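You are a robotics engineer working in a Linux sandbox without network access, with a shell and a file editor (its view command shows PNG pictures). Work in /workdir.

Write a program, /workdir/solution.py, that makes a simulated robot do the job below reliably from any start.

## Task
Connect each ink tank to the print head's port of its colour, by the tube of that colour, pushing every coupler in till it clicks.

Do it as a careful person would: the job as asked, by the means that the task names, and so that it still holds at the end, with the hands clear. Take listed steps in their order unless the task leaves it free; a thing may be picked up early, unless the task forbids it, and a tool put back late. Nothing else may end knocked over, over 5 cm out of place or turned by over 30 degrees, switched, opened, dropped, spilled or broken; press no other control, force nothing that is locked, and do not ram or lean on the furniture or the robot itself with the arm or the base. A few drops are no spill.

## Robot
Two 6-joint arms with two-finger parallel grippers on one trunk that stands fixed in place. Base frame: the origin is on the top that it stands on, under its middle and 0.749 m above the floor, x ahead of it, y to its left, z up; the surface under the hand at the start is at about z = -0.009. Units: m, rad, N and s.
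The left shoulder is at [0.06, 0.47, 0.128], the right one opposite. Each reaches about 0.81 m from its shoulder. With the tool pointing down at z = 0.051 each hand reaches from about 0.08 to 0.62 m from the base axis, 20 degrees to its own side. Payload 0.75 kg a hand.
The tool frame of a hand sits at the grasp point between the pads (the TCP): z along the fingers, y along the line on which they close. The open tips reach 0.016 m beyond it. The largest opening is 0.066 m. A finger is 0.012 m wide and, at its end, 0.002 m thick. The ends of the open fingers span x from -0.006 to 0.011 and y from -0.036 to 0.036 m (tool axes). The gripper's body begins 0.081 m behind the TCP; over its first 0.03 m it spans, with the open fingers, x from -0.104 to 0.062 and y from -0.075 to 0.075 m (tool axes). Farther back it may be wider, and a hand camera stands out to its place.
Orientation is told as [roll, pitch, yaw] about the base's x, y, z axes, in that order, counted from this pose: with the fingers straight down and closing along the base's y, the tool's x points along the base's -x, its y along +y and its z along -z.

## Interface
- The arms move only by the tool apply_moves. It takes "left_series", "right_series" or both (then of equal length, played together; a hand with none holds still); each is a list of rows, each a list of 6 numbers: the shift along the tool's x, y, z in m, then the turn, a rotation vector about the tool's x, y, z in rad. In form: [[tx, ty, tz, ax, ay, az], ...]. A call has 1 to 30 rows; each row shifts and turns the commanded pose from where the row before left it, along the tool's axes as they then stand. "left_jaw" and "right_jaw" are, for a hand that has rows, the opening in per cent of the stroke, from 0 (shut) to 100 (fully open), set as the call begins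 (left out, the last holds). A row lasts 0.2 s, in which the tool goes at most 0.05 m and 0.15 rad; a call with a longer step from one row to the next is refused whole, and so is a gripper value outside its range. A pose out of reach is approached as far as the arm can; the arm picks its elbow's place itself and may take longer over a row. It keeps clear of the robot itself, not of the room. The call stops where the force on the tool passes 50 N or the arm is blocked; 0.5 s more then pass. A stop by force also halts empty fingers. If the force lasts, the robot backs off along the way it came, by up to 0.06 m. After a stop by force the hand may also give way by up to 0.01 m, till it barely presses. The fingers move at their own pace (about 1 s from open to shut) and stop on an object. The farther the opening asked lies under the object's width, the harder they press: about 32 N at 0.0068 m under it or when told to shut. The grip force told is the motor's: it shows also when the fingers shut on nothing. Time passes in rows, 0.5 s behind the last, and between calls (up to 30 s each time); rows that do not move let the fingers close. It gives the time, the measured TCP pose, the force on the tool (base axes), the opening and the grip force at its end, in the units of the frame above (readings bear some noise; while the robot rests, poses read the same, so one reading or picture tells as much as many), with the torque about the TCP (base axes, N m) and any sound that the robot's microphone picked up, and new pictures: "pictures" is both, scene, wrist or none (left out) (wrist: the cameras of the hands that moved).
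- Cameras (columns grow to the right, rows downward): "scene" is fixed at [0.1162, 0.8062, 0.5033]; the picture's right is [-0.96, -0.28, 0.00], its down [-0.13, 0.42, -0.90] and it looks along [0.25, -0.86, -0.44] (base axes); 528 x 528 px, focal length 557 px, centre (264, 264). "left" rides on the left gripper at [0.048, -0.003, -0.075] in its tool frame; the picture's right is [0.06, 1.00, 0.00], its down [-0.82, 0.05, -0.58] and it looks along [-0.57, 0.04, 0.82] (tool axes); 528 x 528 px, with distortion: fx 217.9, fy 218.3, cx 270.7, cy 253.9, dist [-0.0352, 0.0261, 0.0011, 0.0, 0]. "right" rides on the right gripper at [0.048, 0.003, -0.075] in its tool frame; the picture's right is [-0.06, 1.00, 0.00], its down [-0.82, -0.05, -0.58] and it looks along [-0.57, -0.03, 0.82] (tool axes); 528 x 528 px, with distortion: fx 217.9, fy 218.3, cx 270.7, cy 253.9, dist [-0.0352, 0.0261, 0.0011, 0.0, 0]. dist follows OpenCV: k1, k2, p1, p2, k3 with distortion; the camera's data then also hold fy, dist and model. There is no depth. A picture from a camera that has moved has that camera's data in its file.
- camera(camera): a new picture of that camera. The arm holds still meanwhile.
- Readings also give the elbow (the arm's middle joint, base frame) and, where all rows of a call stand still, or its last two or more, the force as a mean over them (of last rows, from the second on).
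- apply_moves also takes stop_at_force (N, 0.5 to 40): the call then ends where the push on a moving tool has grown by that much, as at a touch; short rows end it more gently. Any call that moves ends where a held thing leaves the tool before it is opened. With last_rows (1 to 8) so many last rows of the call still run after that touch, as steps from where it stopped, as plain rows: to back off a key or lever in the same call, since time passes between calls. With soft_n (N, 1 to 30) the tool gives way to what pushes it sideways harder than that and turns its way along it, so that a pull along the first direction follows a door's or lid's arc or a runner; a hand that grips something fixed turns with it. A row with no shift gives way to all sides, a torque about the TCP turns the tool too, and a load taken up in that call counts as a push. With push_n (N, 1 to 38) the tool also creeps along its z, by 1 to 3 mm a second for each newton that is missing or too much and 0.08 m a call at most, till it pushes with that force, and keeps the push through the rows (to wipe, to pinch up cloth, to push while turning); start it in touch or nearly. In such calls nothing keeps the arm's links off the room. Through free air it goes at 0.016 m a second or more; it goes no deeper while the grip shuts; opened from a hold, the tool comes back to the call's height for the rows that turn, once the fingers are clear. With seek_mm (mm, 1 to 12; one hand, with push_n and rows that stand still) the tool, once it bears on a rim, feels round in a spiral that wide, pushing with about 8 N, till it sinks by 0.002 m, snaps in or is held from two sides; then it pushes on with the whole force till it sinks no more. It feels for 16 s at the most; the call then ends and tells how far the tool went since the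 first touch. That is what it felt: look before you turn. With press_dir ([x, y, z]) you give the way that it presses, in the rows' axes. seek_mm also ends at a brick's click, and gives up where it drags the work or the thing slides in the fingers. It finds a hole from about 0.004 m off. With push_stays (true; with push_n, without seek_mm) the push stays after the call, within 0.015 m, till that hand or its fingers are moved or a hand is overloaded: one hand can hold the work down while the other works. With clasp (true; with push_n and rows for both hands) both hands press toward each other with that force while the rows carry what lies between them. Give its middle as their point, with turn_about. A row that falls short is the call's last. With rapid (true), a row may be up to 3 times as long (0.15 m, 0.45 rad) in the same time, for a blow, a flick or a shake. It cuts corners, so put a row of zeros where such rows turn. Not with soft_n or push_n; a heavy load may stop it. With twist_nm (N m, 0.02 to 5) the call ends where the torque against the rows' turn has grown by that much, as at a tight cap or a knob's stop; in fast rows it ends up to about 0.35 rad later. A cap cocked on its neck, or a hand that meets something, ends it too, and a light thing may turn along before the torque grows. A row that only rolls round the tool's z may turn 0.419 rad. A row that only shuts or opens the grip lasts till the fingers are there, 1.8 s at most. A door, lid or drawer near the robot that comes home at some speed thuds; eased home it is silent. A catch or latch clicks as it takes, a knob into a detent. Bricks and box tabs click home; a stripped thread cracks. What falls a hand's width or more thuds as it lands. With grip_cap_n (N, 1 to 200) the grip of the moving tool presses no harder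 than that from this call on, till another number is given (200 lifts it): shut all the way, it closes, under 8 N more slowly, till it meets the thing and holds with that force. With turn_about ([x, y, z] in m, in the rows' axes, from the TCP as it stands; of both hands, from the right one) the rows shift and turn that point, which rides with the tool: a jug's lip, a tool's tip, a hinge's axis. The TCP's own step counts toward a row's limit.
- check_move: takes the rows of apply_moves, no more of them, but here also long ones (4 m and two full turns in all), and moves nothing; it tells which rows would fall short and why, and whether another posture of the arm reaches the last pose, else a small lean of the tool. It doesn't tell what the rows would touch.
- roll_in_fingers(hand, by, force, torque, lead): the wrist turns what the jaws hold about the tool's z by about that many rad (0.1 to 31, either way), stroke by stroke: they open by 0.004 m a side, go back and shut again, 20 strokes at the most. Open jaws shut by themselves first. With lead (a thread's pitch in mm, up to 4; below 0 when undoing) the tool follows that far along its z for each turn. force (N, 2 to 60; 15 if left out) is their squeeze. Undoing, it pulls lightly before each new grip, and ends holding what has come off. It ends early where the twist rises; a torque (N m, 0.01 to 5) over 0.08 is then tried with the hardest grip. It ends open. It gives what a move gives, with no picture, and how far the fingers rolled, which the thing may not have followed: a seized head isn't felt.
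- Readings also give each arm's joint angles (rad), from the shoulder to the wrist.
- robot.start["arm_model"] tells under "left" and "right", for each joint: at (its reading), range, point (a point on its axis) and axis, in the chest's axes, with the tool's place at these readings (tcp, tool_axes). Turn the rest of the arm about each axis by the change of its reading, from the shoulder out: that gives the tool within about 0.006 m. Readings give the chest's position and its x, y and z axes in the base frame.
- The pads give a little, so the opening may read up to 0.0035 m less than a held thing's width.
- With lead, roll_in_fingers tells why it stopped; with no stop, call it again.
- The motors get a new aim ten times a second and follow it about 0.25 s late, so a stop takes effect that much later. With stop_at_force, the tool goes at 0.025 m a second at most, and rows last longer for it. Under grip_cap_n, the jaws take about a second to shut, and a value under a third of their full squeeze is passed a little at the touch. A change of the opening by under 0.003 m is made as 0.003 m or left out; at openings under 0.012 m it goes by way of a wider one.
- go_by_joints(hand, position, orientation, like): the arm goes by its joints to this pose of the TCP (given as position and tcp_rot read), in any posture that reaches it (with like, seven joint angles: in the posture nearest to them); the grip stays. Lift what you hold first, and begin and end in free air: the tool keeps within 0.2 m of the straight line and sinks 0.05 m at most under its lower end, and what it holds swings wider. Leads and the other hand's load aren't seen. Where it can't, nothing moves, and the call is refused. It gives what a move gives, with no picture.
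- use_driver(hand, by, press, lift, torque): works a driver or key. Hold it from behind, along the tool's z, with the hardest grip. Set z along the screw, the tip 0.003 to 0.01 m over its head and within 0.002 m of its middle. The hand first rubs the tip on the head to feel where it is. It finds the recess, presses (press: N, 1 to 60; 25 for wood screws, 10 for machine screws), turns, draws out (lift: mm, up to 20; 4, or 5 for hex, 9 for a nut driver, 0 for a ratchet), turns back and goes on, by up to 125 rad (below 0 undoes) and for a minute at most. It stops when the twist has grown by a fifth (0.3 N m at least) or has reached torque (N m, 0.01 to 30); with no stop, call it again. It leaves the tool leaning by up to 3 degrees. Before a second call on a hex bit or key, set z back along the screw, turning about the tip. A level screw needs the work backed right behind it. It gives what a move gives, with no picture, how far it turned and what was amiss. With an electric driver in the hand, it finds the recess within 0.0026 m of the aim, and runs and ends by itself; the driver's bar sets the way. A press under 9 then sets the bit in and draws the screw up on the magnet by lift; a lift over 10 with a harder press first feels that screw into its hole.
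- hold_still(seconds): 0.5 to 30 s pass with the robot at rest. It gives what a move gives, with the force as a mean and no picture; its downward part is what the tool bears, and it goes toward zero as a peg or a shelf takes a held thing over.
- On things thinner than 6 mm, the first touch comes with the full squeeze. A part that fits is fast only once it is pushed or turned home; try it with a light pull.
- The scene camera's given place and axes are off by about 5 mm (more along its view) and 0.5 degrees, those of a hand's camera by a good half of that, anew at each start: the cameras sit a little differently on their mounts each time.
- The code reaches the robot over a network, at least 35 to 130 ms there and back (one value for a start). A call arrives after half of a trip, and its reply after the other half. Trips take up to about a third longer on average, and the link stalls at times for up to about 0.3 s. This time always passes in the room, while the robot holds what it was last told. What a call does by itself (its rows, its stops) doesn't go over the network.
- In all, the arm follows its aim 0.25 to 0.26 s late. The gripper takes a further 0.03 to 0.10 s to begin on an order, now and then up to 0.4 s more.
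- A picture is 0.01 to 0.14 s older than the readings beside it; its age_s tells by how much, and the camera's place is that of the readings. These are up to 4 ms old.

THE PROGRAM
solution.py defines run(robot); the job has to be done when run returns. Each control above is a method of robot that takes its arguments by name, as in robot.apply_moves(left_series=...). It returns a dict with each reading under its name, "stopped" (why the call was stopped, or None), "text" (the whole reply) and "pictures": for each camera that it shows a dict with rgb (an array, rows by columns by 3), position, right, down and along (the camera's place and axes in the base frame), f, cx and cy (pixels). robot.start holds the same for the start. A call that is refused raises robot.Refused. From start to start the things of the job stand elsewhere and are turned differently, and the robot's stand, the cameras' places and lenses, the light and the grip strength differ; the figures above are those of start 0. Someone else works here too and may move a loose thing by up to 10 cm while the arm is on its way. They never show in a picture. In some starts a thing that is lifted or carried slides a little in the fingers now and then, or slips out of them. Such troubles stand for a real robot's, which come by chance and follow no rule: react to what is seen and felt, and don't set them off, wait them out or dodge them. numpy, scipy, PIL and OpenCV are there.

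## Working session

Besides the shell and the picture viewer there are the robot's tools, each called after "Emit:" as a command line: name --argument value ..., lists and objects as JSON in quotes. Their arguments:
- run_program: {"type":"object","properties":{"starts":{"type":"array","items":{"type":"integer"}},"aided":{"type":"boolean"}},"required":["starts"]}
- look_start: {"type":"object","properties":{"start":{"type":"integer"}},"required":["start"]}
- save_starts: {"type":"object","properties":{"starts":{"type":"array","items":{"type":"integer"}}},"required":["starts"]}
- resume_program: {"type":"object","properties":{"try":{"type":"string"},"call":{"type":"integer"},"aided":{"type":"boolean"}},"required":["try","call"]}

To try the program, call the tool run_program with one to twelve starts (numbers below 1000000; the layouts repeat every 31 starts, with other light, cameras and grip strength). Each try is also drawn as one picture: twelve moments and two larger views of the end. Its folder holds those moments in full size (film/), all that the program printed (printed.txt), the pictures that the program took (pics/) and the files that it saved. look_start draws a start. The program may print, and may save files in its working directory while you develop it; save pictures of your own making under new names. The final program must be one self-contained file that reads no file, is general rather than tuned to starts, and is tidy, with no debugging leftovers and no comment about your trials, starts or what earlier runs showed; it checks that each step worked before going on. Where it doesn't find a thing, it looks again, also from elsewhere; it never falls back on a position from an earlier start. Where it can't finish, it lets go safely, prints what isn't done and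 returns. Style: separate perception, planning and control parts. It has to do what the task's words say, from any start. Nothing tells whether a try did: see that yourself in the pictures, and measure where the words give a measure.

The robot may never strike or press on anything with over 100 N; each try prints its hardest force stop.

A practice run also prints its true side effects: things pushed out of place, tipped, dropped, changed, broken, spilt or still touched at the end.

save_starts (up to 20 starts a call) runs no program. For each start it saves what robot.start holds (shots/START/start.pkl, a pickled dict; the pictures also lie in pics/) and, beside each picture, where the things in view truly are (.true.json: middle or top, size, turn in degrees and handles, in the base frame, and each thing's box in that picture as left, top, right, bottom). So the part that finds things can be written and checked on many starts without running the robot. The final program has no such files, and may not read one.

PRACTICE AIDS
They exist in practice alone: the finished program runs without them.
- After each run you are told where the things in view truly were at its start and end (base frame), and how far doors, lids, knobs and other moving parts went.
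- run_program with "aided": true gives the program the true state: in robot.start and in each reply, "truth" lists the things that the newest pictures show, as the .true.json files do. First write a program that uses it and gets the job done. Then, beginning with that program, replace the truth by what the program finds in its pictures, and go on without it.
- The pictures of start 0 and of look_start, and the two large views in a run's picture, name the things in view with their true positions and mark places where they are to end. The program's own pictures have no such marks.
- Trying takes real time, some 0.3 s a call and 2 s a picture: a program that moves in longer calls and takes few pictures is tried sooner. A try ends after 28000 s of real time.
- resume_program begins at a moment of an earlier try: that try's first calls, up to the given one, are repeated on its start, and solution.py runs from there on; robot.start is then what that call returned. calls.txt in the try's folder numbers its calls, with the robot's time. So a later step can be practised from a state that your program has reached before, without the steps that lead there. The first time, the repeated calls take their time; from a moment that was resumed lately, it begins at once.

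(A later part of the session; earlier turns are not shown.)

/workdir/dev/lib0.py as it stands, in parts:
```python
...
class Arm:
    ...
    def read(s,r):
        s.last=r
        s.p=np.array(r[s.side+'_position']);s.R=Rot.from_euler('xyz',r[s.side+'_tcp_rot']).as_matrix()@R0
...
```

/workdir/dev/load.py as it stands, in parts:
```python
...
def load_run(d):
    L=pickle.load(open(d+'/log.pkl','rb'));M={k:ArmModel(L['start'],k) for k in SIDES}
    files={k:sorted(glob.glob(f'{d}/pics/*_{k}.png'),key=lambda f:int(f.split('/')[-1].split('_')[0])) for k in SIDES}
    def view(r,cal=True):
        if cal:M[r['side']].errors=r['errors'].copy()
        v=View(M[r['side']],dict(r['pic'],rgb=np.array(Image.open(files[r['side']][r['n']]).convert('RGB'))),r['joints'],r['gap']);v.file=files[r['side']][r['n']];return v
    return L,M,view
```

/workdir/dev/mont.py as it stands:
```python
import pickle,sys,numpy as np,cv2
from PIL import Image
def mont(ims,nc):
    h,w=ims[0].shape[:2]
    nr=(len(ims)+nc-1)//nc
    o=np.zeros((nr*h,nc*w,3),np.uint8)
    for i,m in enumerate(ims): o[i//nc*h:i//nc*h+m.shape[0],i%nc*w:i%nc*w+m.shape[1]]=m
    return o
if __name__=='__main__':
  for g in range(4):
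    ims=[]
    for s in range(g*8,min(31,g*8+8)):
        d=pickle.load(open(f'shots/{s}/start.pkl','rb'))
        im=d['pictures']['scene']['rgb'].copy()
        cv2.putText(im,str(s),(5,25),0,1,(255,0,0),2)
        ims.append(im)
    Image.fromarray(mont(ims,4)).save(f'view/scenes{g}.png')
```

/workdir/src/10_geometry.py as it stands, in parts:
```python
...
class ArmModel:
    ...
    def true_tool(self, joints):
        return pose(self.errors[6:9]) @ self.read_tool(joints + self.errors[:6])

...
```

```bash
cd /workdir && cat dev/devlib.py dev/s.py dev/b.py dev/v.py dev/load.py
```

```text
import pickle as _pk, time as _time, os as _os
np.set_printoptions(precision=1, suppress=True, linewidth=200)
DRAW = []
def log(*a):
    with open('log.txt', 'a') as f: print(*a, file=f)
def mm(x): return np.round(np.asarray(x) * 1000, 1)
def dg(x): return np.round(np.asarray(x) / DEG, 1)
def sd(s): return f'{mm(s[:3])} {dg(s[3:])}'
REC = []
TAG = ['']
_NV = {'left': 0, 'right': 0}
def tag(t): TAG[0] = t
def _truth(reply): return [t for t in reply.get('truth', []) if 'coupler' in t['name'] or 'tube' in t['name']]
def record_view(arm, picture):
    _NV[arm.side] += 1
    DRAW.clear()
    REC.append(dict(kind='view', tag=TAG[0], side=arm.side, n=_NV[arm.side], pic={k: v for k, v in picture.items() if k != 'rgb'}, joints=arm.joints, gap=arm.gap, errors=arm.model.errors.copy(), truth=_truth(arm.reply), t=arm.reply['t']))
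def record_move(arm):
    import re
    r = arm.reply
    extra = [l for l in r['text'].split('\n') if not re.match(r'(t:|left_|right_|chest|(left|right) joints allow)', l)]
    show = [l for l in extra if not re.search('stops so far|heard: snap|sank and bears|went since', l)]
    if show: log('   !', r['t'], arm.side, TAG[0], show)
    REC.append(dict(kind='move', tag=TAG[0], side=arm.side, joints=arm.joints, aim=arm.joints+arm.lead, gap=arm.gap, force=arm.force, truth=_truth(r), t=r['t'], extra=extra))
def dump(robot, **more):
    st = {k: v for k, v in robot.start.items() if k != 'pictures'}
    st['pictures'] = {c: {k: v for k, v in p.items() if k != 'rgb'} for c, p in robot.start['pictures'].items()}
    _pk.dump(dict(start=st, rec=REC, **more), open('log.pkl', 'wb'))
def log_survey(S):
    m = S._misses()
    log('survey', len(S.stations), len(S.marks), len(m), 'med %.2f' % np.median(np.linalg.norm(m, axis=1)), 'out', (np.linalg.norm(m, axis=1) > 5).sum(), 'table', mm(S.table), 'scale %.3f' % S.scale)
    for st in S.stations: log('   st', mm(st.shape[:3] - [0, 0, S.table]), dg(st.shape[3]), mm(st.shape[4]), st.shape[5].round(3))
HOLES = []
# one line per run: what happened on each work_on
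import sys,glob,re
for d in sorted(glob.glob('/workdir/runs/%s_*'%sys.argv[1]),key=lambda d:int(d.split('start')[-1])):
    T=open(d+'/log.txt').read().split('\n== ');out=[]
    for b in T[1:]:
        m=re.match(r"\('(\w)\w*', '(\w)",b);s=m[1]+m[2]
        n=b.count('    touch');fl=''
        if n!=1:fl+='x%d'%n if n else ''
        if 'no grip' in b:fl+='G'
        elif '    grip' not in b:fl+='F'
        elif '    down' not in b:fl+='H'
        elif '    held' not in b:fl+='T'
        if b.count('    down')>1:fl+='2'
        if '    tug' in b:fl+='U'
        if 'aside' in b:fl+='A'
        if 'covered' in b:fl+='C'
        if 'behind' in b:fl+='B'
        if 'set down' in b:fl+='D'
        if 'no route' in b:fl+='R'
        if 'stopped' in b:fl+='!'
        if 'pop' in b:fl+='P'
        if 'left the' in b or 'slip' in b:fl+='S'
        out.append(s+(':'+fl if fl else ''))
    print(d.split('start')[-1],' '.join(out))
# print blocks of a log: b.py run idx [idx...]   (-p keeps presses)
import sys,re
T=open('/workdir/runs/%s/log.txt'%sys.argv[1]).read().split('\n== ')
for a in sys.argv[2:]:
    if a=='-p':continue
    if '_start' in a:T=open('/workdir/runs/%s/log.txt'%a).read().split('\n== ');continue
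    b=T[int(a)]
    b=re.sub(r' ?\(the readings are from after the stop\)|; the commanded pose is now the measured one|np.float64|array','',b)
    print('==',a,'\n'.join(re.sub(' +',' ',l)[:170] for l in b.split('\n') if ('-p' in sys.argv or 'press' not in l) and 'every row' not in l))
# usage: v.py run nc size [box=x0,y0,x1,y1] l12 r40-45 f3 ...
import sys,glob,numpy as np,cv2
from PIL import Image
sys.path.insert(0,'/workdir/dev')
from mont import mont
d='/workdir/runs/'+sys.argv[1];nc=int(sys.argv[2]);S=int(sys.argv[3]);box=None;ims=[]
for a in sys.argv[4:]:
    if a.startswith('box='):box=tuple(map(int,a[4:].split(','))) if a[4:] else None;continue
    if '_start' in a:d='/workdir/runs/'+a;continue
    fs=sorted(glob.glob(d+'/film/*')) if a[0]=='f' else sorted(glob.glob(d+'/pics/*_%s.png'%dict(l='left',r='right',s='scene')[a[0]]),key=lambda f:int(f.split('/')[-1].split('_')[0]))
    r=[int(x) for x in a[1:].replace('~','_').split('-')] if a[1]!='~' else [-int(a[2:])]
    for n in range(r[0],r[-1]+1):
        im=Image.open(fs[n]).convert('RGB');im=im.crop(box) if box else im
        im=np.array(im.resize((S,int(S*im.size[1]/im.size[0])),Image.BICUBIC));cv2.putText(im,d.split('start')[-1]+' '+a[0]+str(n),(5,16),0,.55,(255,0,0),2);ims.append(im)
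H=max(i.shape[0] for i in ims);ims=[np.pad(i,((0,H-i.shape[0]),(0,0),(0,0))) for i in ims]
Image.fromarray(mont(ims,nc)).save('/workdir/view/m.png')
import glob,pickle,sys,time,json
sys.path.insert(0,'/workdir/dev')
from mont import mont
from PIL import Image
_fs=sorted(glob.glob('/workdir/src/*.py'))
for _f in _fs[:1]+['/workdir/dev/devlib.py']+_fs[1:]: exec(compile(open(_f).read(),_f,'exec'))
log=print
def drawn(view,Z=1,box=None,only=None):
    im=view.rgb.clip(0,255).astype(np.uint8)
    x0,y0,x1,y1=box or (0,0,528,528)
    im=np.array(Image.fromarray(im).crop((x0,y0,x1,y1)).resize(((x1-x0)*Z,(y1-y0)*Z),Image.BICUBIC))
    for v,e,f,m in (only or DRAW):
        if v is view:
            for p,g in zip(e,f): cv2.circle(im,tuple(((p-[x0,y0]+.5)*Z).astype(int).tolist()),1 if Z>2 else 0,(0,255,0) if g else (255,0,0),-1)
    return im
def save(ims,nc): Image.fromarray(mont(ims,nc)).save('/workdir/view/m.png')
def load_run(d):
    L=pickle.load(open(d+'/log.pkl','rb'));M={k:ArmModel(L['start'],k) for k in SIDES}
    files={k:sorted(glob.glob(f'{d}/pics/*_{k}.png'),key=lambda f:int(f.split('/')[-1].split('_')[0])) for k in SIDES}
    def view(r,cal=True):
        if cal:M[r['side']].errors=r['errors'].copy()
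        v=View(M[r['side']],dict(r['pic'],rgb=np.array(Image.open(files[r['side']][r['n']]).convert('RGB'))),r['joints'],r['gap']);v.file=files[r['side']][r['n']];return v
    return L,M,view
```

```bash
cd /workdir && python dev/s.py 015 && python dev/b.py 015_start8 3 4 5 6 | head -120
```

```text
1 ry ly rc:B! lc lb:H lb rb lm rm:D rm
5 
6 ly rc ry lc lb rb lm:x2 rm:T2 rm:T2 rm:T2 rm:T2 rm:T2 rm:T2!
7 ly:T2 ly ry lc:H lc rc:2D! rc:! rb:! lb:B! lb:FB lb:FB! lb:FB! lb:FB! lb:FB! lm rm
8 ry ly rb:D lb:x3D! lb:B! rb rc lc:D lc lm:D lm rm
9 lb rb ly rm:G rm:G rm:G ry rm:G lm rm:T rm:G lc rc
10 rb ly lb ry lc rc:x2 lm rm:x22
11 ly:2 ry rc lc rb lb lm rm:2B! rm:FB
== 3 ('right', 'black') t 223 views 18 17
 saw rb(224,-131,0,-71|1.05)
 grip 20.0 0.0 False clear 52.1
 saw rb(224,-130,2,-71|0.85)
 down [-2.3 2.4 -4.3] [-0.2 0.3 0.3] [1.5 2.5 3.1]
 gap -0.3 27.0
 held [ 0.7 -2.2 -7.3] [-0.9 10. -0.7] 0.35 0.43
 set down (([ 174.8, -131.8, 4.2]), (-60.0))
 ! 260.1 right down ["right hand out of reach, approached as far as the arm can: row 1 (row 1: the arm can't take that pose from this posture; short by 0.0 m and 0.07 rad
== 4 ('left', 'black') t 262 views 18 20
 ! 264.8 right down ['stopped in row 13 (right hand): the force on the tool passed its limit at 51 N']
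 ! 266.6 right down ['stopped in row 6 (right hand): the force on the tool passed its limit at 58 N']
 saw lb(197,359,0,75|1.11) lm(83,224,0,85|0.75)
 grip 20.0 0.0 False clear 37.9
 saw lb(198,359,0,75|1.24)
 down [ 0.1 -1.4 -0.5] [0.1 0.1 0. ] [-1. -1.5 6.5]
 gap -0.3 27.1
 held [-1.1 -0. 0.9] [-0.1 -0.3 0.4] 0.69 0.27
 held [-0.5 -0.1 -0. ] [0. 0.3 0.4] 0.62 0.25
 disc [0. 0. 0.2] [-0. 0. -0.] 14 1.00 0.12 [0. 0. 0.]
 touch [-4.5 -3.4 -0.4]
 ! 307.2 left plug ['stopped in row 3 (left hand): the force on the tool passed its limit at 50 N']
 held [-0.4 -0.1 -0.1] [-0.1 0.3 0.3] 0.62 0.28
 disc [ 0. -0. 0.] [0. 0. 0.] 13 1.00 0.18 [-3. 0. 2.1]
 touch [-3.2 -3.3 1.9]
 held [-0.7 -0. 0.5] [-0. -1.7 -0.2] 0.64 0.35
 disc [0. 0.1 0.1] [ 0. 0. -0.] 14 1.00 0.09 [-3.4 0. 2.4]
 touch [-3.1 -3.2 -0.2]
 ! 336.2 left plug ['stopped in row 3 (left hand): the force on the tool passed its limit at 50 N']
 held [-2.5 -0.1 0.8] [-0.5 -9.3 0.7] 0.69 0.19
 set down (([222.9, 334.3, 5.2]), (80.0))
== 5 ('left', 'black') t 348 views 25 20
 ! 350.8 right down ['stopped in row 7 (right hand): the force on the tool passed its limit at 52 N']
 ! 353.1 right down ['stopped in row 6 (right hand): the force on the tool passed its limit at 50 N']
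 saw lb(222,333,0,76|1.15)
 grip 20.0 0.0 False clear 68.5
 saw lb(222,333,0,76|1.27)
 down [ 0.5 -1. 0.1] [0. 0.1 0.3] [-2.4 -0.4 13.9]
 gap -0.3 27.2
 held [-0.8 -0.1 0.3] [ 0. -0.7 0.4] 0.66 0.23
 held [-0.7 -0.1 0.2] [ 0.2 -0.3 0.5] 0.64 0.28
 disc [-0. -0. -0.1] [ 0. -0. 0.] 15 1.00 0.07 [0. 0. 0.]
 touch [-2.5 -1.1 -1. ]
 ! 388.8 left plug ['stopped in row 2 (left hand): the force on the tool passed its limit at 50 N']
 seat black [-1.3 0.7 -0. ] [ 2.2 -1.1 -2.7] 0.48 0.15 28
 behind 0.0
== 6 ('right', 'black') t 404 views 32 20
 saw lc(119,127,0,118|0.90) lm(82,225,0,91|0.67) rb(191,-201,0,-37|1.01)
 grip 20.0 0.0 False clear 117.0
 saw rb(192,-200,0,-38|1.16)
 down [-0.1 -0.6 -0.4] [0.3 0.1 0.3] [1.5 1.1 2.8]
 gap -0.3 27.2
 held [-0.8 0.2 1.1] [-0.1 0.2 -0.2] 0.64 0.28
 held [-0.8 0.2 1. ] [-0.1 0.5 -0.4] 0.64 0.32
 disc [-0. 0.1 0.1] [ 0. -0. -0.] 14 1.00 0.14 [0. 0. 0.]
 touch [ 0.2 -1.3 0. ]
```

```bash
cd /workdir && cat src/20_perception.py src/30_calibration.py
```

```text
# ---------------------------------------------------------------- perception

def ramp(values, low, high):
    return np.clip((values - low) / (high - low), 0.0, 1.0)


def sample(image, pixels):
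    """Interpolated image values at (column, row) places; zero outside."""
    flat = np.clip(pixels, -9, 9999).reshape(-1, 2).astype(np.float32)
    grid = np.vstack([flat, np.zeros((-len(flat) % 512, 2), np.float32)]).reshape(-1, 512, 2)
    values = cv2.remap(image, grid, None, cv2.INTER_LINEAR)
    return values.ravel()[:len(flat)].reshape(pixels.shape[:-1])


class View:
    """A hand camera's picture, with the posture that it was taken in."""

    def __init__(self, model, picture, joints, gap):
        self.model, self.joints, self.gap = model, joints, gap
        self.rgb = cv2.GaussianBlur(picture["rgb"].astype(np.float32), (0, 0), 0.6)
        self.focal = np.array([picture["f"], picture.get("fy", picture["f"])])
        self.centre = np.array([picture["cx"], picture["cy"]])
        self.distortion = np.array(picture.get("dist", np.zeros(5)), float)
        self.maps = {}
        self.place()
        self.table = self._table_colour()

    def place(self):
        """Takes the poses from the arm's present calibration."""
        self.tool = self.model.true_tool(self.joints)
        self.camera = self.model.camera(self.joints)
        self.free = self._beside_fingers()

    def _distort(self, plane):
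        k1, k2, p1, p2, k3 = self.distortion
        x, y = plane[..., 0], plane[..., 1]
        r2 = x * x + y * y
        gain = 1 + r2 * (k1 + r2 * (k2 + r2 * k3))
        return np.stack([x * gain + 2 * p1 * x * y + p2 * (r2 + 2 * x * x),
                         y * gain + 2 * p2 * x * y + p1 * (r2 + 2 * y * y)], axis=-1)

    def local(self, points):
        return (points - self.camera[:3, 3]) @ self.camera[:3, :3]

    def project(self, points):
        local = self.local(points)
        plane = np.clip(local[..., :2] / np.maximum(local[..., 2:], 1e-4), -3, 3)
        return self._distort(plane) * self.focal + self.centre

    def rays(self, pixels):
        """Directions through pixels, of unit depth."""
        seen = (np.asarray(pixels, float) - self.centre) / self.focal
        plane = seen.copy()
        for _ in range(8):
            plane -= 0.8 * (self._distort(plane) - seen)
        return np.concatenate([plane, np.ones_like(plane[..., :1])], axis=-1) @ self.camera[:3, :3].T

    def on_level(self, pixels, height):
        """Where the pixels' rays meet a level plane, and at what depth."""
        rays = self.rays(pixels)
        depth = (height - self.camera[2, 3]) / np.minimum(rays[..., 2], -1e-3)
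        return self.camera[:3, 3] + rays * depth[..., None], depth

    def shows(self, points):
        return sample(self.free, self.project(points)) > 0.99

    def _beside_fingers(self):
        free = np.zeros(self.rgb.shape[:2], np.uint8)
        free[3:460, 3:-3] = 1
        for sign in (-1, 1):
            finger = np.array([[0.0105, 0, 0.016], [-0.0005, 0, 0.015], [-0.009, 0, -0.057]])
            edge = self.project(carry(self.tool, finger + [0, sign * (self.gap / 2 - 0.001), 0]))
            outward = 600 * np.sign(edge[2, 0] - edge[0, 0])
            rest = [edge[2] + [0, 300], edge[2] + [outward, 300], edge[0] + [outward, 25]]
            cv2.fillPoly(free, [np.vstack([edge, rest]).round().astype(np.int32)], 0)
        return free.astype(np.float32)

    def _table_colour(self):
        rows, columns = np.mgrid[10:190:6, 40:490:6]
        places, _ = self.on_level(np.stack([columns, rows], axis=-1), 0.0)
        bare = (np.abs(places[..., 0] - 0.25) < 0.2) & (np.abs(places[..., 1]) < 0.4)
        colours = self.rgb[rows, columns]
        return np.maximum(np.median(colours[bare] if bare.sum() > 100 else colours.reshape(-1, 3), axis=0), 10)

    def strength(self, ink):
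        """A map that is linear in the picture and higher on the ink than around it."""
        if ("strength", ink) not in self.maps:
            red, green, blue = cv2.split(self.rgb / (self.table.max() if ink == "cyan" else self.table))
            if ink == "cyan":
                strength = np.minimum(green, blue) - red
            elif ink == "magenta":
                strength = np.minimum(red, blue) - green
            elif ink == "yellow":
                strength = np.minimum(red, green) - blue
            else:
                strength = -(red + green) / 2
            self.maps["strength", ink] = strength
        return self.maps["strength", ink]

    def likeness(self, ink):
        """A map from 0 to 1 of how much each pixel looks like the ink."""
        if ("likeness", ink) not in self.maps:
            strength = self.strength(ink)
            if ink == "black":
                value = self.rgb.max(axis=2) / self.table.max()
                around = cv2.blur(cv2.dilate(np.minimum(value, 1.0), np.ones((41, 41))), (21, 21))
                likeness = ramp(value / np.maximum(around, 0.6), 0.72, 0.52)
                likeness *= ramp(np.ptp(self.rgb, axis=2) / self.table.max(), 0.25, 0.15)
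            else:
                scale = self.table.max() if ink == "cyan" else self.table
                likeness = ramp(strength / ((self.rgb / scale).max(axis=2) + 0.1), 0.1, 0.25)
            self.maps["likeness", ink] = likeness.astype(np.float32)
        return self.maps["likeness", ink]

    def clutter(self, points, own_ink):
        """How much each point seems covered by another ink; a little where it is unseen."""
        others = np.max([self.likeness(ink) for ink in INKS if ink != own_ink], axis=0)
        return np.where(self.shows(points), sample(others, self.project(points)), 0.15)


def find_edges(strength, pixels, normals, reach):
    """Along each normal: how far off the map falls most steeply, and by how much."""
    offsets = np.arange(-reach - 1.5, reach + 1.51, 0.5)
    profiles = sample(strength, pixels[:, None] + offsets[None, :, None] * normals[:, None])
    falls = profiles[:, :-4] - profiles[:, 4:]
    places = offsets[2:-2]
    best = 1 + np.argmax((falls * (1 - 0.3 * (places / reach) ** 2))[:, 1:-1], axis=1)
    before, peak, after = (falls[np.arange(len(falls)), best + k] for k in (-1, 0, 1))
    between = np.clip((after - before) / np.maximum(2 * (2 * peak - before - after), 1e-6), -1, 1)
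    return places[best] + 0.5 * between, peak


@dataclass
class Fit:
    """A shape's pose in a picture; `support` is the share of its outline that was found."""
    frame: np.ndarray
    support: float
    seen: int
    error: float
    merit: float = 0.0


def fit_outline(view, strength, outline, guess, spread, reaches, least_fall, expected=None):
    """Moves a shape till its outline lies on the edges of a map.

    `outline(frame)` gives points on the shape's visible rim and their outward
    directions. The pose is drawn toward `expected`, within `spread` on each axis.
    """
    expected = guess if expected is None else expected
    state = step_between(expected, guess)
    stiffness = np.diag(1 / np.square(spread))
    for reach in reaches:
        frame = nudged(expected, state)
        points, along, outward = outline(frame)
        if len(points) < 8:
            return Fit(frame, 0.0, len(points), np.inf)
        pixels = view.project(carry(frame, points))
        normals = unit(view.project(carry(frame, points + 1e-4 * along)) - pixels) @ [[0, 1], [-1, 0]]
        away = view.project(carry(frame, points + 1e-4 * outward)) - pixels
        normals *= np.sign(np.sum(normals * away, axis=1))[:, None]
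        offsets, falls = find_edges(strength, pixels, normals, reach)
        trust = ramp(falls, least_fall, max(1.5 * least_fall, 0.5 * np.percentile(falls, 75)))
        edges = pixels + offsets[:, None] * normals

        def misses(trial):
            return np.sum((view.project(carry(nudged(expected, trial), points)) - edges) * normals, axis=1)

        slopes = np.array([(misses(state + 1e-6 * axis) + offsets) / 1e-6 for axis in np.eye(6)]).T
        for tolerance in (reach, reach / 2, reach / 3, reach / 4):
            miss = misses(state)
            weights = trust / (1 + (miss / tolerance) ** 2) / 0.5 ** 2
            normal = slopes.T @ (slopes * weights[:, None]) + stiffness
            state = state - np.linalg.solve(normal, slopes.T @ (weights * miss) + stiffness @ state)
    miss = misses(state)
    found = (trust > 0.3) & (np.abs(miss) < 1.0)
    error = np.sqrt(np.mean(miss[found] ** 2)) if found.any() else np.inf
    DRAW.append((view, edges, found, miss))  # dev
    return Fit(nudged(expected, state), found.mean(), int(found.sum()), error)


def sight_passes(eye, points, centres, radius):
    """Whether the line of sight to each point comes within a radius of any centre."""
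    sight = unit(points - eye)
    offsets = centres - eye
    distances2 = np.sum(offsets ** 2, axis=1) - (sight @ offsets.T) ** 2
    return (distances2 < np.square(radius)).any(axis=1)


def coupler_outline(view, frame, scale, held=False):
    """The rim of a coupler's body as the camera sees it, and the foot of its collar."""
    eye = carry(inverse(frame), view.camera[:3, 3]) / scale
    inner = BODY_HALF - BODY_ROUNDING
    rim = []
    for axis, signs in itertools.product(range(3), itertools.product((-1, 1), repeat=2)):
        across = [k for k in range(3) if k != axis]
        to_eye = eye[across] - inner[across] * signs
        cosine = min(BODY_ROUNDING / np.linalg.norm(to_eye), 1.0)
        for way in (-1, 1):
            normal = cosine * unit(to_eye) + way * np.sqrt(1 - cosine ** 2) * unit(to_eye)[::-1] * [1, -1]
            if (normal * signs).min() >= 0:
                for place in np.linspace(-0.9, 0.9, 12 if axis == 0 else 8):
                    point, outward = np.zeros(3), np.zeros(3)
                    point[axis], point[across] = place * inner[axis], inner[across] * signs + BODY_ROUNDING * normal
                    outward[across] = normal
                    rim.append([point, np.eye(3)[axis], outward])
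    rim = np.array(rim).reshape(-1, 3, 3)
    for way, length, radius in ((-1, 2 * COLLAR_LENGTH, COLLAR_RADIUS), (1, NOSE_LENGTH, NOSE_RADIUS)):
        centres = way * np.outer(BODY_HALF[0] + np.linspace(0.001, length, 8), [1, 0, 0])
        rim = rim[~sight_passes(eye, rim[:, 0], centres, radius + 0.0003)]
    if eye[0] < -BODY_HALF[0] - 0.5 * np.linalg.norm(eye[1:]):
        for angle in np.arctan2(eye[2], eye[1]) + np.linspace(-1.4, 1.4, 14):
            spoke = np.array([0, np.cos(angle), np.sin(angle)])
            foot = [COLLAR_RADIUS * spoke - [BODY_HALF[0], 0, 0], [0, -spoke[2], spoke[1]], -spoke]
            rim = np.concatenate([rim, [foot]])
    if not held and len(rim):
        rim = rim[view.shows(carry(frame, scale * rim[:, 0] + 0.002 * rim[:, 2]))]
    return scale * rim[:, 0], rim[:, 1], rim[:, 2]


def fit_coupler(view, ink, guess, scale, spread, held=False):
    return fit_outline(view, view.strength(ink), lambda frame: coupler_outline(view, frame, scale, held),
                       guess, spread, (5, 3, 2, 2), 0.04)


def coupler_scores(view, ink, places, headings):
    """How well the picture fits a coupler at each place (rows) and heading (columns)."""
    likeness = view.likeness(ink) * view.free
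    rotations = np.array([turn(UP * heading) for heading in headings])

    def inked(xs, ys, z):
        points = 0.001 * np.array([[[x, y, z] for y in ys] for x in xs])
        turned = np.einsum("hij,xyj->hxyi", rotations, points)
        return sample(likeness, view.project(places[:, None, None, None] + turned))

    body = inked((-10, 0, 10), (-5, 5), 6).mean(axis=(2, 3))
    flanks = inked((-7, 7), (-17, 17), 0).mean(axis=(2, 3))
    collar = inked((-19,), (0,), 3).mean(axis=(2, 3))
    tube = inked((-28, -35), (-6, -3, 0, 3, 6), -1).max(axis=3).mean(axis=2)
    ahead = inked((34,), (-4, 0, 4), -1).max(axis=3).mean(axis=2)
    return body - 0.6 * flanks - 0.4 * collar + 0.4 * tube - 0.3 * ahead


def find_couplers(view, ink, height, scale, doubt, allowed):
    """Fits of the couplers of one ink that lie at about a height, give or take a doubt."""
    mask = (view.likeness(ink) * view.free > 0.5).astype(np.uint8)
    thickness = cv2.distanceTransform(cv2.morphologyEx(mask, cv2.MORPH_CLOSE, np.ones((3, 3))), cv2.DIST_L2, 5)
    rows, columns = np.nonzero(thickness >= 2)
    places, depth = view.on_level(np.stack([columns, rows], axis=-1), height)
    radius = thickness[rows, columns] * depth / view.focal[0]
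    places = places[(radius > 0.005) & (radius < 0.016) & (depth > 0) & (depth < 0.45)]
    places = places[np.unique(np.round(places[:, :2] / 0.003), axis=0, return_index=True)[1]]
    places = places[allowed(places)][:4000]
    if not len(places):
        return []
    headings = np.arange(24) * 15 * DEG
    scores = coupler_scores(view, ink, places, headings)
    best, fits = scores.max(axis=1), []
    for _ in range(5):
        index = best.argmax()
        if best[index] < 0.7:
            break
        guess = level_pose(places[index], headings[scores[index].argmax()])
        best[np.linalg.norm(places - places[index], axis=1) < 0.025] = 0
        fit = fit_coupler(view, ink, guess, scale, [0.02, 0.02, doubt, 4 * DEG, 3 * DEG, 20 * DEG])
        fit.merit = fit.support * scores[index].max() * min(fit.seen / 45, 1.0)
        if fit.support > 0.6 and fit.merit > 0.5 and -0.008 - 3 * doubt < fit.frame[2, 3] - height < 0.014 + 3 * doubt:
            fits.append(fit)
    return fits


def resting_pose(view, fit, height):
    """A fitted coupler laid level: on the table, unless it clearly lies on something."""
    place = fit.frame[:3, 3]
    doubt = 0.15 * np.linalg.norm(view.local(place)) ** 2
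    level = max(height, place[2] - doubt)
    return level_pose(view.on_level(view.project(place), level)[0], heading_of(fit.frame))


def find_tube(views, ink, height, allowed):
    """Straight, free pieces of a tube that lie on the table in every view that shows them."""
    steps = np.mgrid[0.03:0.5:0.002, -0.55:0.55:0.002].reshape(2, -1)
    places = np.column_stack([*steps, np.full(steps.shape[1], height)])

    def inked(points, inks):
        flat = points.reshape(-1, 3)
        shown = np.array([view.shows(flat) & allowed(view, flat) & (view.local(flat)[:, 2] < 0.3) for view in views])
        values = [np.max([sample(view.likeness(name), view.project(flat)) for name in inks], axis=0) for view in views]
        return (np.sum(shown * values, axis=0) / np.maximum(shown.sum(axis=0), 1)).reshape(points.shape[:-1])

    places = places[inked(places, [ink]) > 0.8]
    if not len(places):
        return []
    headings = np.arange(12) * 15 * DEG
    patch = 0.001 * np.array([[[x, y, 0] for x in (-12, -6, 0, 6, 12)] for y in (0, -14, -9, 9, 14)])
    points = places[:, None, None, None] + np.array([patch @ turn(UP * heading).T for heading in headings])
    scores = inked(points[:, :, 0], [ink]).mean(axis=2) - inked(points[:, :, 1:], INKS).max(axis=(2, 3))
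    return [level_pose(place, headings[row.argmax()]) for place, row in zip(places, scores) if row.max() > 0.7]


def cocked_by(gap, scale):
    """How far a coupler is rolled between the jaws, going by how wide they stand."""
    flat = 2 * scale * (BODY_HALF[1] - BODY_ROUNDING)
    widening = (gap + PAD_GIVE - 2 * scale * BODY_ROUNDING) / flat
    return np.arcsin(np.clip(widening ** 2 - 1, 0, 1)) / 2


def measure_held(view, ink, held, scale):
    """A held coupler's pose in the tool's axes, but for its roll; None if it is not where it should be."""
    spread = [0.0015, 0.001, 0.003, 1 * DEG, 6 * DEG, 1 * DEG]
    slides = ((0, 0, 0), (0, -0.004, 0), (-0.004, 0, 0), (0, 0, 0.2), (0, 0, -0.2))
    cocked = cocked_by(view.gap, scale)
    fits = []
    for roll, (ahead, drop, pitch) in itertools.product((cocked, -cocked) if cocked > 4 * DEG else (0.0,), slides):
        rolled = pose(rotation=turn([roll, 0, 0]))
        guess = nudged(view.tool @ held, np.array([ahead, 0, drop, 0, pitch, 0]))

        def outline(frame):
            return [part @ rolled[:3, :3].T for part in coupler_outline(view, frame @ rolled, scale, held=True)]

        fits.append(fit_outline(view, view.strength(ink), outline, guess, spread, (6, 4, 2, 2), 0.04, view.tool @ held))
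    best = max(fits, key=lambda fit: fit.support - 0.2 * fit.error)
    log("    held", sd(step_between(view.tool @ held, best.frame)), "%.2f %.2f" % (best.support, best.error), dg(cocked))  # dev
    return inverse(view.tool) @ best.frame if best.support > (0.4 if ink == "black" else 0.55) else None


def is_covered(view, ink, held, scale):
    """Whether another tube is caught between the fingers above a held coupler."""
    steps = np.linspace(-0.85, 0.85, 9)
    pixels = view.project(carry(view.tool @ held, scale * BODY_HALF * [[x, y, 1] for x in steps for y in steps]))
    foreign = np.max([sample(view.likeness(other), pixels) for other in INKS if other != ink], axis=0) > 0.5
    if np.mean(foreign & (sample(view.likeness(ink), pixels) < 0.5)) > 0.14: log("    covered")  # dev
    return np.mean(foreign & (sample(view.likeness(ink), pixels) < 0.5)) > 0.14


def seating_gap(view, ink, port, scale, held=False):
    """How far a coupler of the ink stands out from its seat in a port; infinite if none is there."""
    home = port @ pose([-scale * BODY_HALF[0] - 0.0015, 0, 0])
    spread = [0.004, 0.002, 0.0001, 10 * DEG, 2 * DEG, 2 * DEG]
    fits = [fit_coupler(view, ink, home @ pose([-gap, 0, 0], turn([roll * DEG, 0, 0])), scale, spread, held=held)
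            for gap, roll in itertools.product((0.0, 0.005, 0.01), (0, -25, 25))]
    best = max(fits, key=lambda fit: fit.support)
    log("    seat", ink, sd(step_between(home, best.frame)), "%.2f %.2f" % (best.support, best.error), best.seen)  # dev
    back = carry(best.frame, scale * BODY_HALF * [[-0.8, -0.6, 1], [-0.8, 0.6, 1], [-1, -0.8, 0], [-1, 0.8, 0]])
    inked = sample(view.likeness(ink), view.project(back)).mean() > 0.4
    return -step_between(home, best.frame)[0] if inked and best.support > 0.4 else np.inf


def disc_strength(view, ink):
    """A map that is high on a port's disc and low on the white panel around it."""
    channel = {"cyan": 0, "magenta": 1, "yellow": 2, "black": 1}[ink]
    return -np.ascontiguousarray(view.rgb[..., channel]) / view.table.max()


def fit_disc(view, ink, guess, scale, spread, reaches=(4, 2, 2), held=None, expected=None):
    """Fits a port's disc, leaving out what the fingers and a held coupler hide."""
    angles = np.arange(72) * 5 * DEG
    spokes = np.stack([0 * angles, np.cos(angles), np.sin(angles)], axis=-1)

    def outline(frame):
        rim = carry(frame, (scale * DISC_RADIUS + 0.002) * spokes)
        visible = view.shows(rim)
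        if held is not None:
            centres = carry(view.tool @ held, np.outer([-0.008, 0, 0.008, 0.02, 0.026], [1, 0, 0]))
            visible &= ~sight_passes(view.camera[:3, 3], rim, centres, np.array([14, 14, 14, 5, 5]) * 0.001)
        return scale * DISC_RADIUS * spokes[visible], np.cross([1, 0, 0], spokes[visible]), spokes[visible]

    return fit_outline(view, disc_strength(view, ink), outline, guess, spread, reaches, 0.05, expected)


def ink_of(colour, white):
    """Which ink a colour is, judged against the white beside it."""
    hue, saturation, value = cv2.cvtColor(np.float32([[colour / white]]), cv2.COLOR_RGB2HSV)[0, 0]
    if saturation * value < 0.25:
        return "black" if value < 0.65 else None
    centres = {"cyan": 190, "magenta": 330, "yellow": 48}
    ink = min(centres, key=lambda name: abs(wrapped((hue - centres[name]) * DEG)))
    return ink if abs(wrapped((hue - centres[ink]) * DEG)) < 42 * DEG else None


def find_discs(view):
    """Round patches of ink on white, as (ink, place), taking each to be of a port's size."""
    darkest, brightest = view.rgb.min(axis=2), view.rgb.max(axis=2)
    angles = np.arange(24) * 15 * DEG
    found = []
    for threshold in np.geomspace(25, 200, 14):
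        contours, _ = cv2.findContours((darkest < threshold).astype(np.uint8), cv2.RETR_LIST, cv2.CHAIN_APPROX_NONE)
        for contour in contours:
            if not 25 < len(contour) < 400:
                continue
            centre, axes, slant = cv2.fitEllipse(contour)
            if not min(axes) > max(7, 0.35 * max(axes)):
                continue
            shape = turn(UP * slant * DEG)[:2, :2] * (np.array(axes) / 2)
            radii = np.linalg.norm((contour[:, 0] - centre) @ np.linalg.inv(shape).T, axis=1)
            if np.std(radii) * min(axes) / 2 > 0.35 + 0.01 * min(axes):
                continue
            ring = np.stack([np.cos(angles), np.sin(angles)], axis=-1) @ shape.T
            if sample(view.free, centre + 1.2 * ring).min() < 0.5:
                continue
            inside, outside = (np.array([np.median(sample(layer, centre + size * ring))
                                         for layer in cv2.split(view.rgb)]) for size in (0.6, 1.25))
            ink = ink_of(inside, np.maximum(outside, 1))
            hole = sample(brightest, centre + 0.1 * ring).min() / max(inside.max(), 1)
            if ink and outside.min() > 0.55 * outside.max() and (hole < 0.75 or ink == "black"):
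                rays = unit(view.rays(centre + ring))
                width = np.linalg.norm(rays[:12] - rays[12:], axis=1).max()
                found.append((ink, np.array(centre), unit(rays.mean(axis=0)) * 2 * DISC_RADIUS / width))
    discs = []
    while found:
        ink, centre, _ = found[0]
        same = [np.linalg.norm(other[1] - centre) < 3 and other[0] == ink for other in found]
        offsets = [other[2] for other, alike in zip(found, same) if alike]
        found = [other for other, alike in zip(found, same) if not alike]
        guess = pose(view.camera[:3, 3] + np.median(offsets, axis=0))
        if -0.06 < guess[2, 3] < 0.12 and guess[0, 3] < 0.8:
            fit = fit_disc(view, ink, guess, 1.0, [0.05, 0.05, 0.05, 1e-4, 5 * DEG, 12 * DEG])
            if fit.support > 0.8 and fit.seen > 50:
                discs.append((ink, fit.frame[:3, 3]))
    return discs


def find_rows(discs):
    """Level, evenly spaced rows of four discs, one of each ink, as dicts from ink to place."""
    rows = []
    for places in itertools.product(*([place for name, place in discs if name == ink] for ink in INKS)):
        steps = np.diff(sorted(places, key=lambda place: place[1]), axis=0)
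        ahead, aside, rise = steps.mean(axis=0)
        even = np.abs(steps - steps.mean(axis=0)).max() < 0.015
        if even and 0.028 < aside < 0.07 and abs(ahead) < 0.8 * aside and abs(rise) < 0.25 * aside:
            rows.append(dict(zip(INKS, places)))
    return rows


# --------------------------------------------------------------- calibration

ERROR_SPREAD = np.r_[np.array([1.5, 1.5, 1.5, 3, 2, 2]) * DEG, [0.006] * 3, 0.0025, 0.0025, 0.004, [0.4 * DEG] * 3]


@dataclass
class Station:
    """A row of ports. `shape` holds its middle, heading, spacing and the discs' scale."""
    order: list
    shape: np.ndarray

    @property
    def frame(self):
        return level_pose(self.shape[:3], self.shape[3])

    def offsets(self):
        return np.outer((np.arange(4) - 1.5) * self.shape[4], [0, 1, 0])

    def port(self, ink):
        return self.frame @ pose(self.offsets()[self.order.index(ink)])


class Survey:
    """Solves for the arms' errors, the stations and the table from what the cameras saw.

    Landmarks are the ports' discs and the couplers at rest. A sighting is a
    landmark's place in the camera's axes, as it would be at nominal size.
    """

    def __init__(self, models):
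        self.models = models
        self.general = np.array([0.0, 1.0])
        self.rows, self.marks, self.sightings = [], [], []

    @property
    def stations(self):
        """The two rows of discs that were seen most often, side by side and at a port's height."""
        counts = Counter(sighting[3] // 4 for sighting in self.sightings)
        stations = []
        for index in sorted(range(len(self.rows)), key=lambda index: -counts[index]):
            row = self.rows[index]
            if row.shape[2] < 0.11 and all(abs(row.shape[1] - other.shape[1]) > 0.15 for other in stations):
                stations.append(row)
        return stations[:2]

    @property
    def table(self):
        return self.general[0]

    @property
    def scale(self):
        return self.general[1]

    @property
    def rest_height(self):
        return self.table + self.scale * BODY_HALF[2]

    def forget_sightings(self):
        self.marks, self.sightings = [], []

    def add_discs(self, view, discs):
        for row in find_rows(discs):
            order = sorted(INKS, key=lambda ink: row[ink][1])
            middle = np.mean(list(row.values()), axis=0)
            if all(np.linalg.norm(middle - station.shape[:3]) > 0.13 for station in self.rows):
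                step = (row[order[3]] - row[order[0]]) / 3
                shape = np.r_[middle, np.arctan2(-step[0], step[1]), np.linalg.norm(step), 1.0]
                self.rows.append(Station(order, shape))
        for (ink, place), (index, station) in itertools.product(discs, enumerate(self.rows)):
            if np.linalg.norm(place - station.port(ink)[:3, 3]) < 0.06:
                self.sightings.append((view.model, view.joints, view.local(place), 4 * index + station.order.index(ink)))

    def add_coupler(self, view, ink, place):
        near = [k for k, mark in enumerate(self.marks) if mark[0] == ink and np.linalg.norm(mark[1] - place) < 0.06]
        if not near:
            near = [len(self.marks)]
            self.marks.append((ink, place.copy()))
        self.sightings.append((view.model, view.joints, view.local(place) / self.scale, -1 - near[-1]))

    def _misses(self):
        """For each sighting, its miss in bearing and in range, in standard deviations."""
        places = np.vstack([carry(station.frame, station.offsets()) for station in self.rows]
                           + [mark[1] for mark in self.marks[::-1]])
        scales = np.r_[np.repeat([station.shape[5] for station in self.rows], 4), [self.scale] * len(self.marks)]
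        owners, joints, seen, landmarks = self._columns
        cameras = np.zeros((len(seen), 4, 4))
        for model in self.models:
            cameras[owners == model] = model.camera(joints[owners == model])
        local = np.einsum("nij,ni->nj", cameras[:, :3, :3], places[landmarks] - cameras[:, :3, 3])
        distance = np.linalg.norm(seen, axis=1)
        bearing = (unit(local) - unit(seen)) / (0.0012 + np.where(landmarks < 0, 0.0002, 0) / distance)[:, None]
        size = np.where(landmarks < 0, BODY_HALF[1], DISC_RADIUS)
        ranging = np.log(np.linalg.norm(local, axis=1) / (distance * scales[landmarks])) / (0.001 * distance / size)
        return np.column_stack([bearing, ranging])

    def _residuals(self):
        def softened(misses):
            return (misses / (1 + np.sum(misses ** 2, axis=1, keepdims=True) / 4) ** 0.28).ravel()

        resting = np.array([mark[1][2] - self.rest_height for mark in self.marks]).reshape(-1, 1) / 0.0005
        return np.concatenate([softened(self._misses()), softened(resting), (self.general - [0, 1]) / [0.01, 0.03],
                               [(station.shape[5] - 1) / 0.05 for station in self.rows],
                               *(model.errors / ERROR_SPREAD for model in self.models)])

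    def solve(self):
        if not self.sightings:
            return
        self._columns = [np.array(column) for column in zip(*self.sightings)]
        blocks = ([self.general] + [model.errors for model in self.models]
                  + [station.shape for station in self.rows] + [mark[1] for mark in self.marks])
        ends = np.cumsum([len(block) for block in blocks])

        def residuals(values):
            for block, part in zip(blocks, np.split(values, ends)):
                block[:] = part
            return self._residuals()

        residuals(least_squares(residuals, np.concatenate(blocks), x_scale=0.01, ftol=1e-4, max_nfev=25).x)
```

```bash
cd /workdir && cat > dev/mv.py <<'EOF'
# mv.py run t0 t1 [side]: moves between times
exec(open('/workdir/dev/load.py').read())
L,M,view=load_run('/workdir/runs/'+sys.argv[1])
t0,t1=float(sys.argv[2]),float(sys.argv[3])
for r in L['rec']:
    if r['kind']=='view': M[r['side']].errors=r['errors']
    if t0<=r['t']<=t1 and (len(sys.argv)<5 or r['side'][0]==sys.argv[4]):
        T=M[r['side']].true_tool(r['joints'])
        print('%.1f'%r['t'],r['kind'][0],r['side'][0],r.get('n',''),r['tag'],np.round(T[:3,3]*1000).astype(int),np.round(r['joints'],2).tolist(),'gap %.1f'%(1000*r['gap']),r.get('force',''),[e[:200] for e in r.get('extra',[]) if 'so far' not in e])
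EOF
python dev/mv.py 015_start8 235 270 r; python dev/mv.py 015_start8 348 415 r; python dev/v.py 015_start8 3 500 r19-21 f4-6
```

```text
236.7 m r  find [ 228 -132  149] [1.14, 0.04, 1.78, -0.03, 1.21, 0.02] gap 65.9 [-2.6 -7.5 -2.9] []
236.7 v r 18 find [ 228 -132  149] [1.14, 0.04, 1.78, -0.03, 1.21, 0.02] gap 65.9  []
238.5 m r  hover [ 227 -132  149] [1.14, 0.04, 1.78, -0.03, 1.22, 0.02] gap 24.5 [-2.8 -5.8 -1.8] []
245.2 m r  hover [ 224 -127   88] [1.25, 0.33, 1.63, -0.22, 1.43, 2.54] gap 24.5 [-1.9 -9.2 -1.7] []
246.2 m r  hover [ 222 -129   56] [1.25, 0.37, 1.69, -0.22, 1.34, 2.57] gap 24.5 [-0.2  2.7  3.4] []
246.2 v r 19 hover [ 222 -129   56] [1.25, 0.37, 1.69, -0.22, 1.34, 2.57] gap 24.5  []
247.6 m r  take [ 224 -128   37] [1.25, 0.41, 1.7, -0.23, 1.29, 2.58] gap 24.5 [0.4 1.7 3.4] []
248.6 m r  take [ 224 -129   34] [1.25, 0.41, 1.71, -0.22, 1.28, 2.58] gap 24.5 [ 2.6  8.1 -0.2] []
249.6 m r  take [ 224 -131   35] [1.24, 0.4, 1.71, -0.22, 1.28, 2.58] gap 24.5 [ 2.1  7.7 -2.2] []
251.0 m r  take [ 226 -129   22] [1.24, 0.43, 1.72, -0.23, 1.24, 2.59] gap 24.5 [1.5 2.5 3.1] []
252.2 m r  take [ 226 -129   23] [1.24, 0.42, 1.73, -0.23, 1.23, 2.59] gap 14.1 [-1.4 -2.3  6.2] []
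253.8 m r  take [ 224 -129   55] [1.24, 0.38, 1.68, -0.22, 1.34, 2.57] gap 14.3 [-1.6 -0.7 -4.8] []
253.8 v r 20 take [ 224 -129   55] [1.24, 0.38, 1.68, -0.22, 1.34, 2.57] gap 14.3  []
256.2 m r  down [ 184 -130   49] [1.37, 0.31, 1.81, -0.28, 1.24, 2.54] gap 14.1 [9.6 6.6 3. ] []
257.8 m r  down [ 182 -128   25] [1.38, 0.36, 1.82, -0.27, 1.19, 2.55] gap 14.1 [13.3  8.2  7.6] []
260.1 m r  down [ 187 -129   25] [1.37, 0.36, 1.82, -0.29, 1.19, 2.55] gap 28.1 [ 1.1  0.2 -0.1] ["right hand out of reach, approached as far as the arm can: row 1 (row 1: the arm can't take that pose from this posture; short by 0.0 m and 0.07 rad)"]
261.7 m r  down [ 173 -135   52] [1.41, 0.29, 1.84, -0.29, 1.25, 2.58] gap 30.2 [10.8  4.6 -4.7] []
264.8 m r  down [ 247 -183  129] [1.09, 0.08, 1.82, -0.15, 1.35, 1.86] gap 38.5 [ 3.3 15.2 -5.7] ['stopped in row 13 (right hand): the force on the tool passed its limit at 51 N (the readings are from after the stop); the commanded pose is now the measured one']
266.6 m r  down [ 260 -185  134] [1.01, 0.05, 1.82, -0.08, 1.31, 1.65] gap 44.0 [ 1.5  9.4 -3.1] ['stopped in row 6 (right hand): the force on the tool passed its limit at 58 N (the readings are from after the stop); the commanded pose is now the measured one']
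350.8 m r  down [ 280 -195  141] [0.9, 0.03, 1.82, 0.01, 1.28, 1.35] gap 50.3 [-2.   5.  -4.3] ['stopped in row 7 (right hand): the force on the tool passed its limit at 52 N (the readings are from after the stop); the commanded pose is now the measured one']
353.1 m r  down [ 290 -203  144] [0.83, 0.01, 1.83, 0.06, 1.27, 1.16] gap 58.1 [-3.3  6.7 -4.8] ['stopped in row 6 (right hand): the force on the tool passed its limit at 50 N (the readings are from after the stop); the commanded pose is now the measured one']
```

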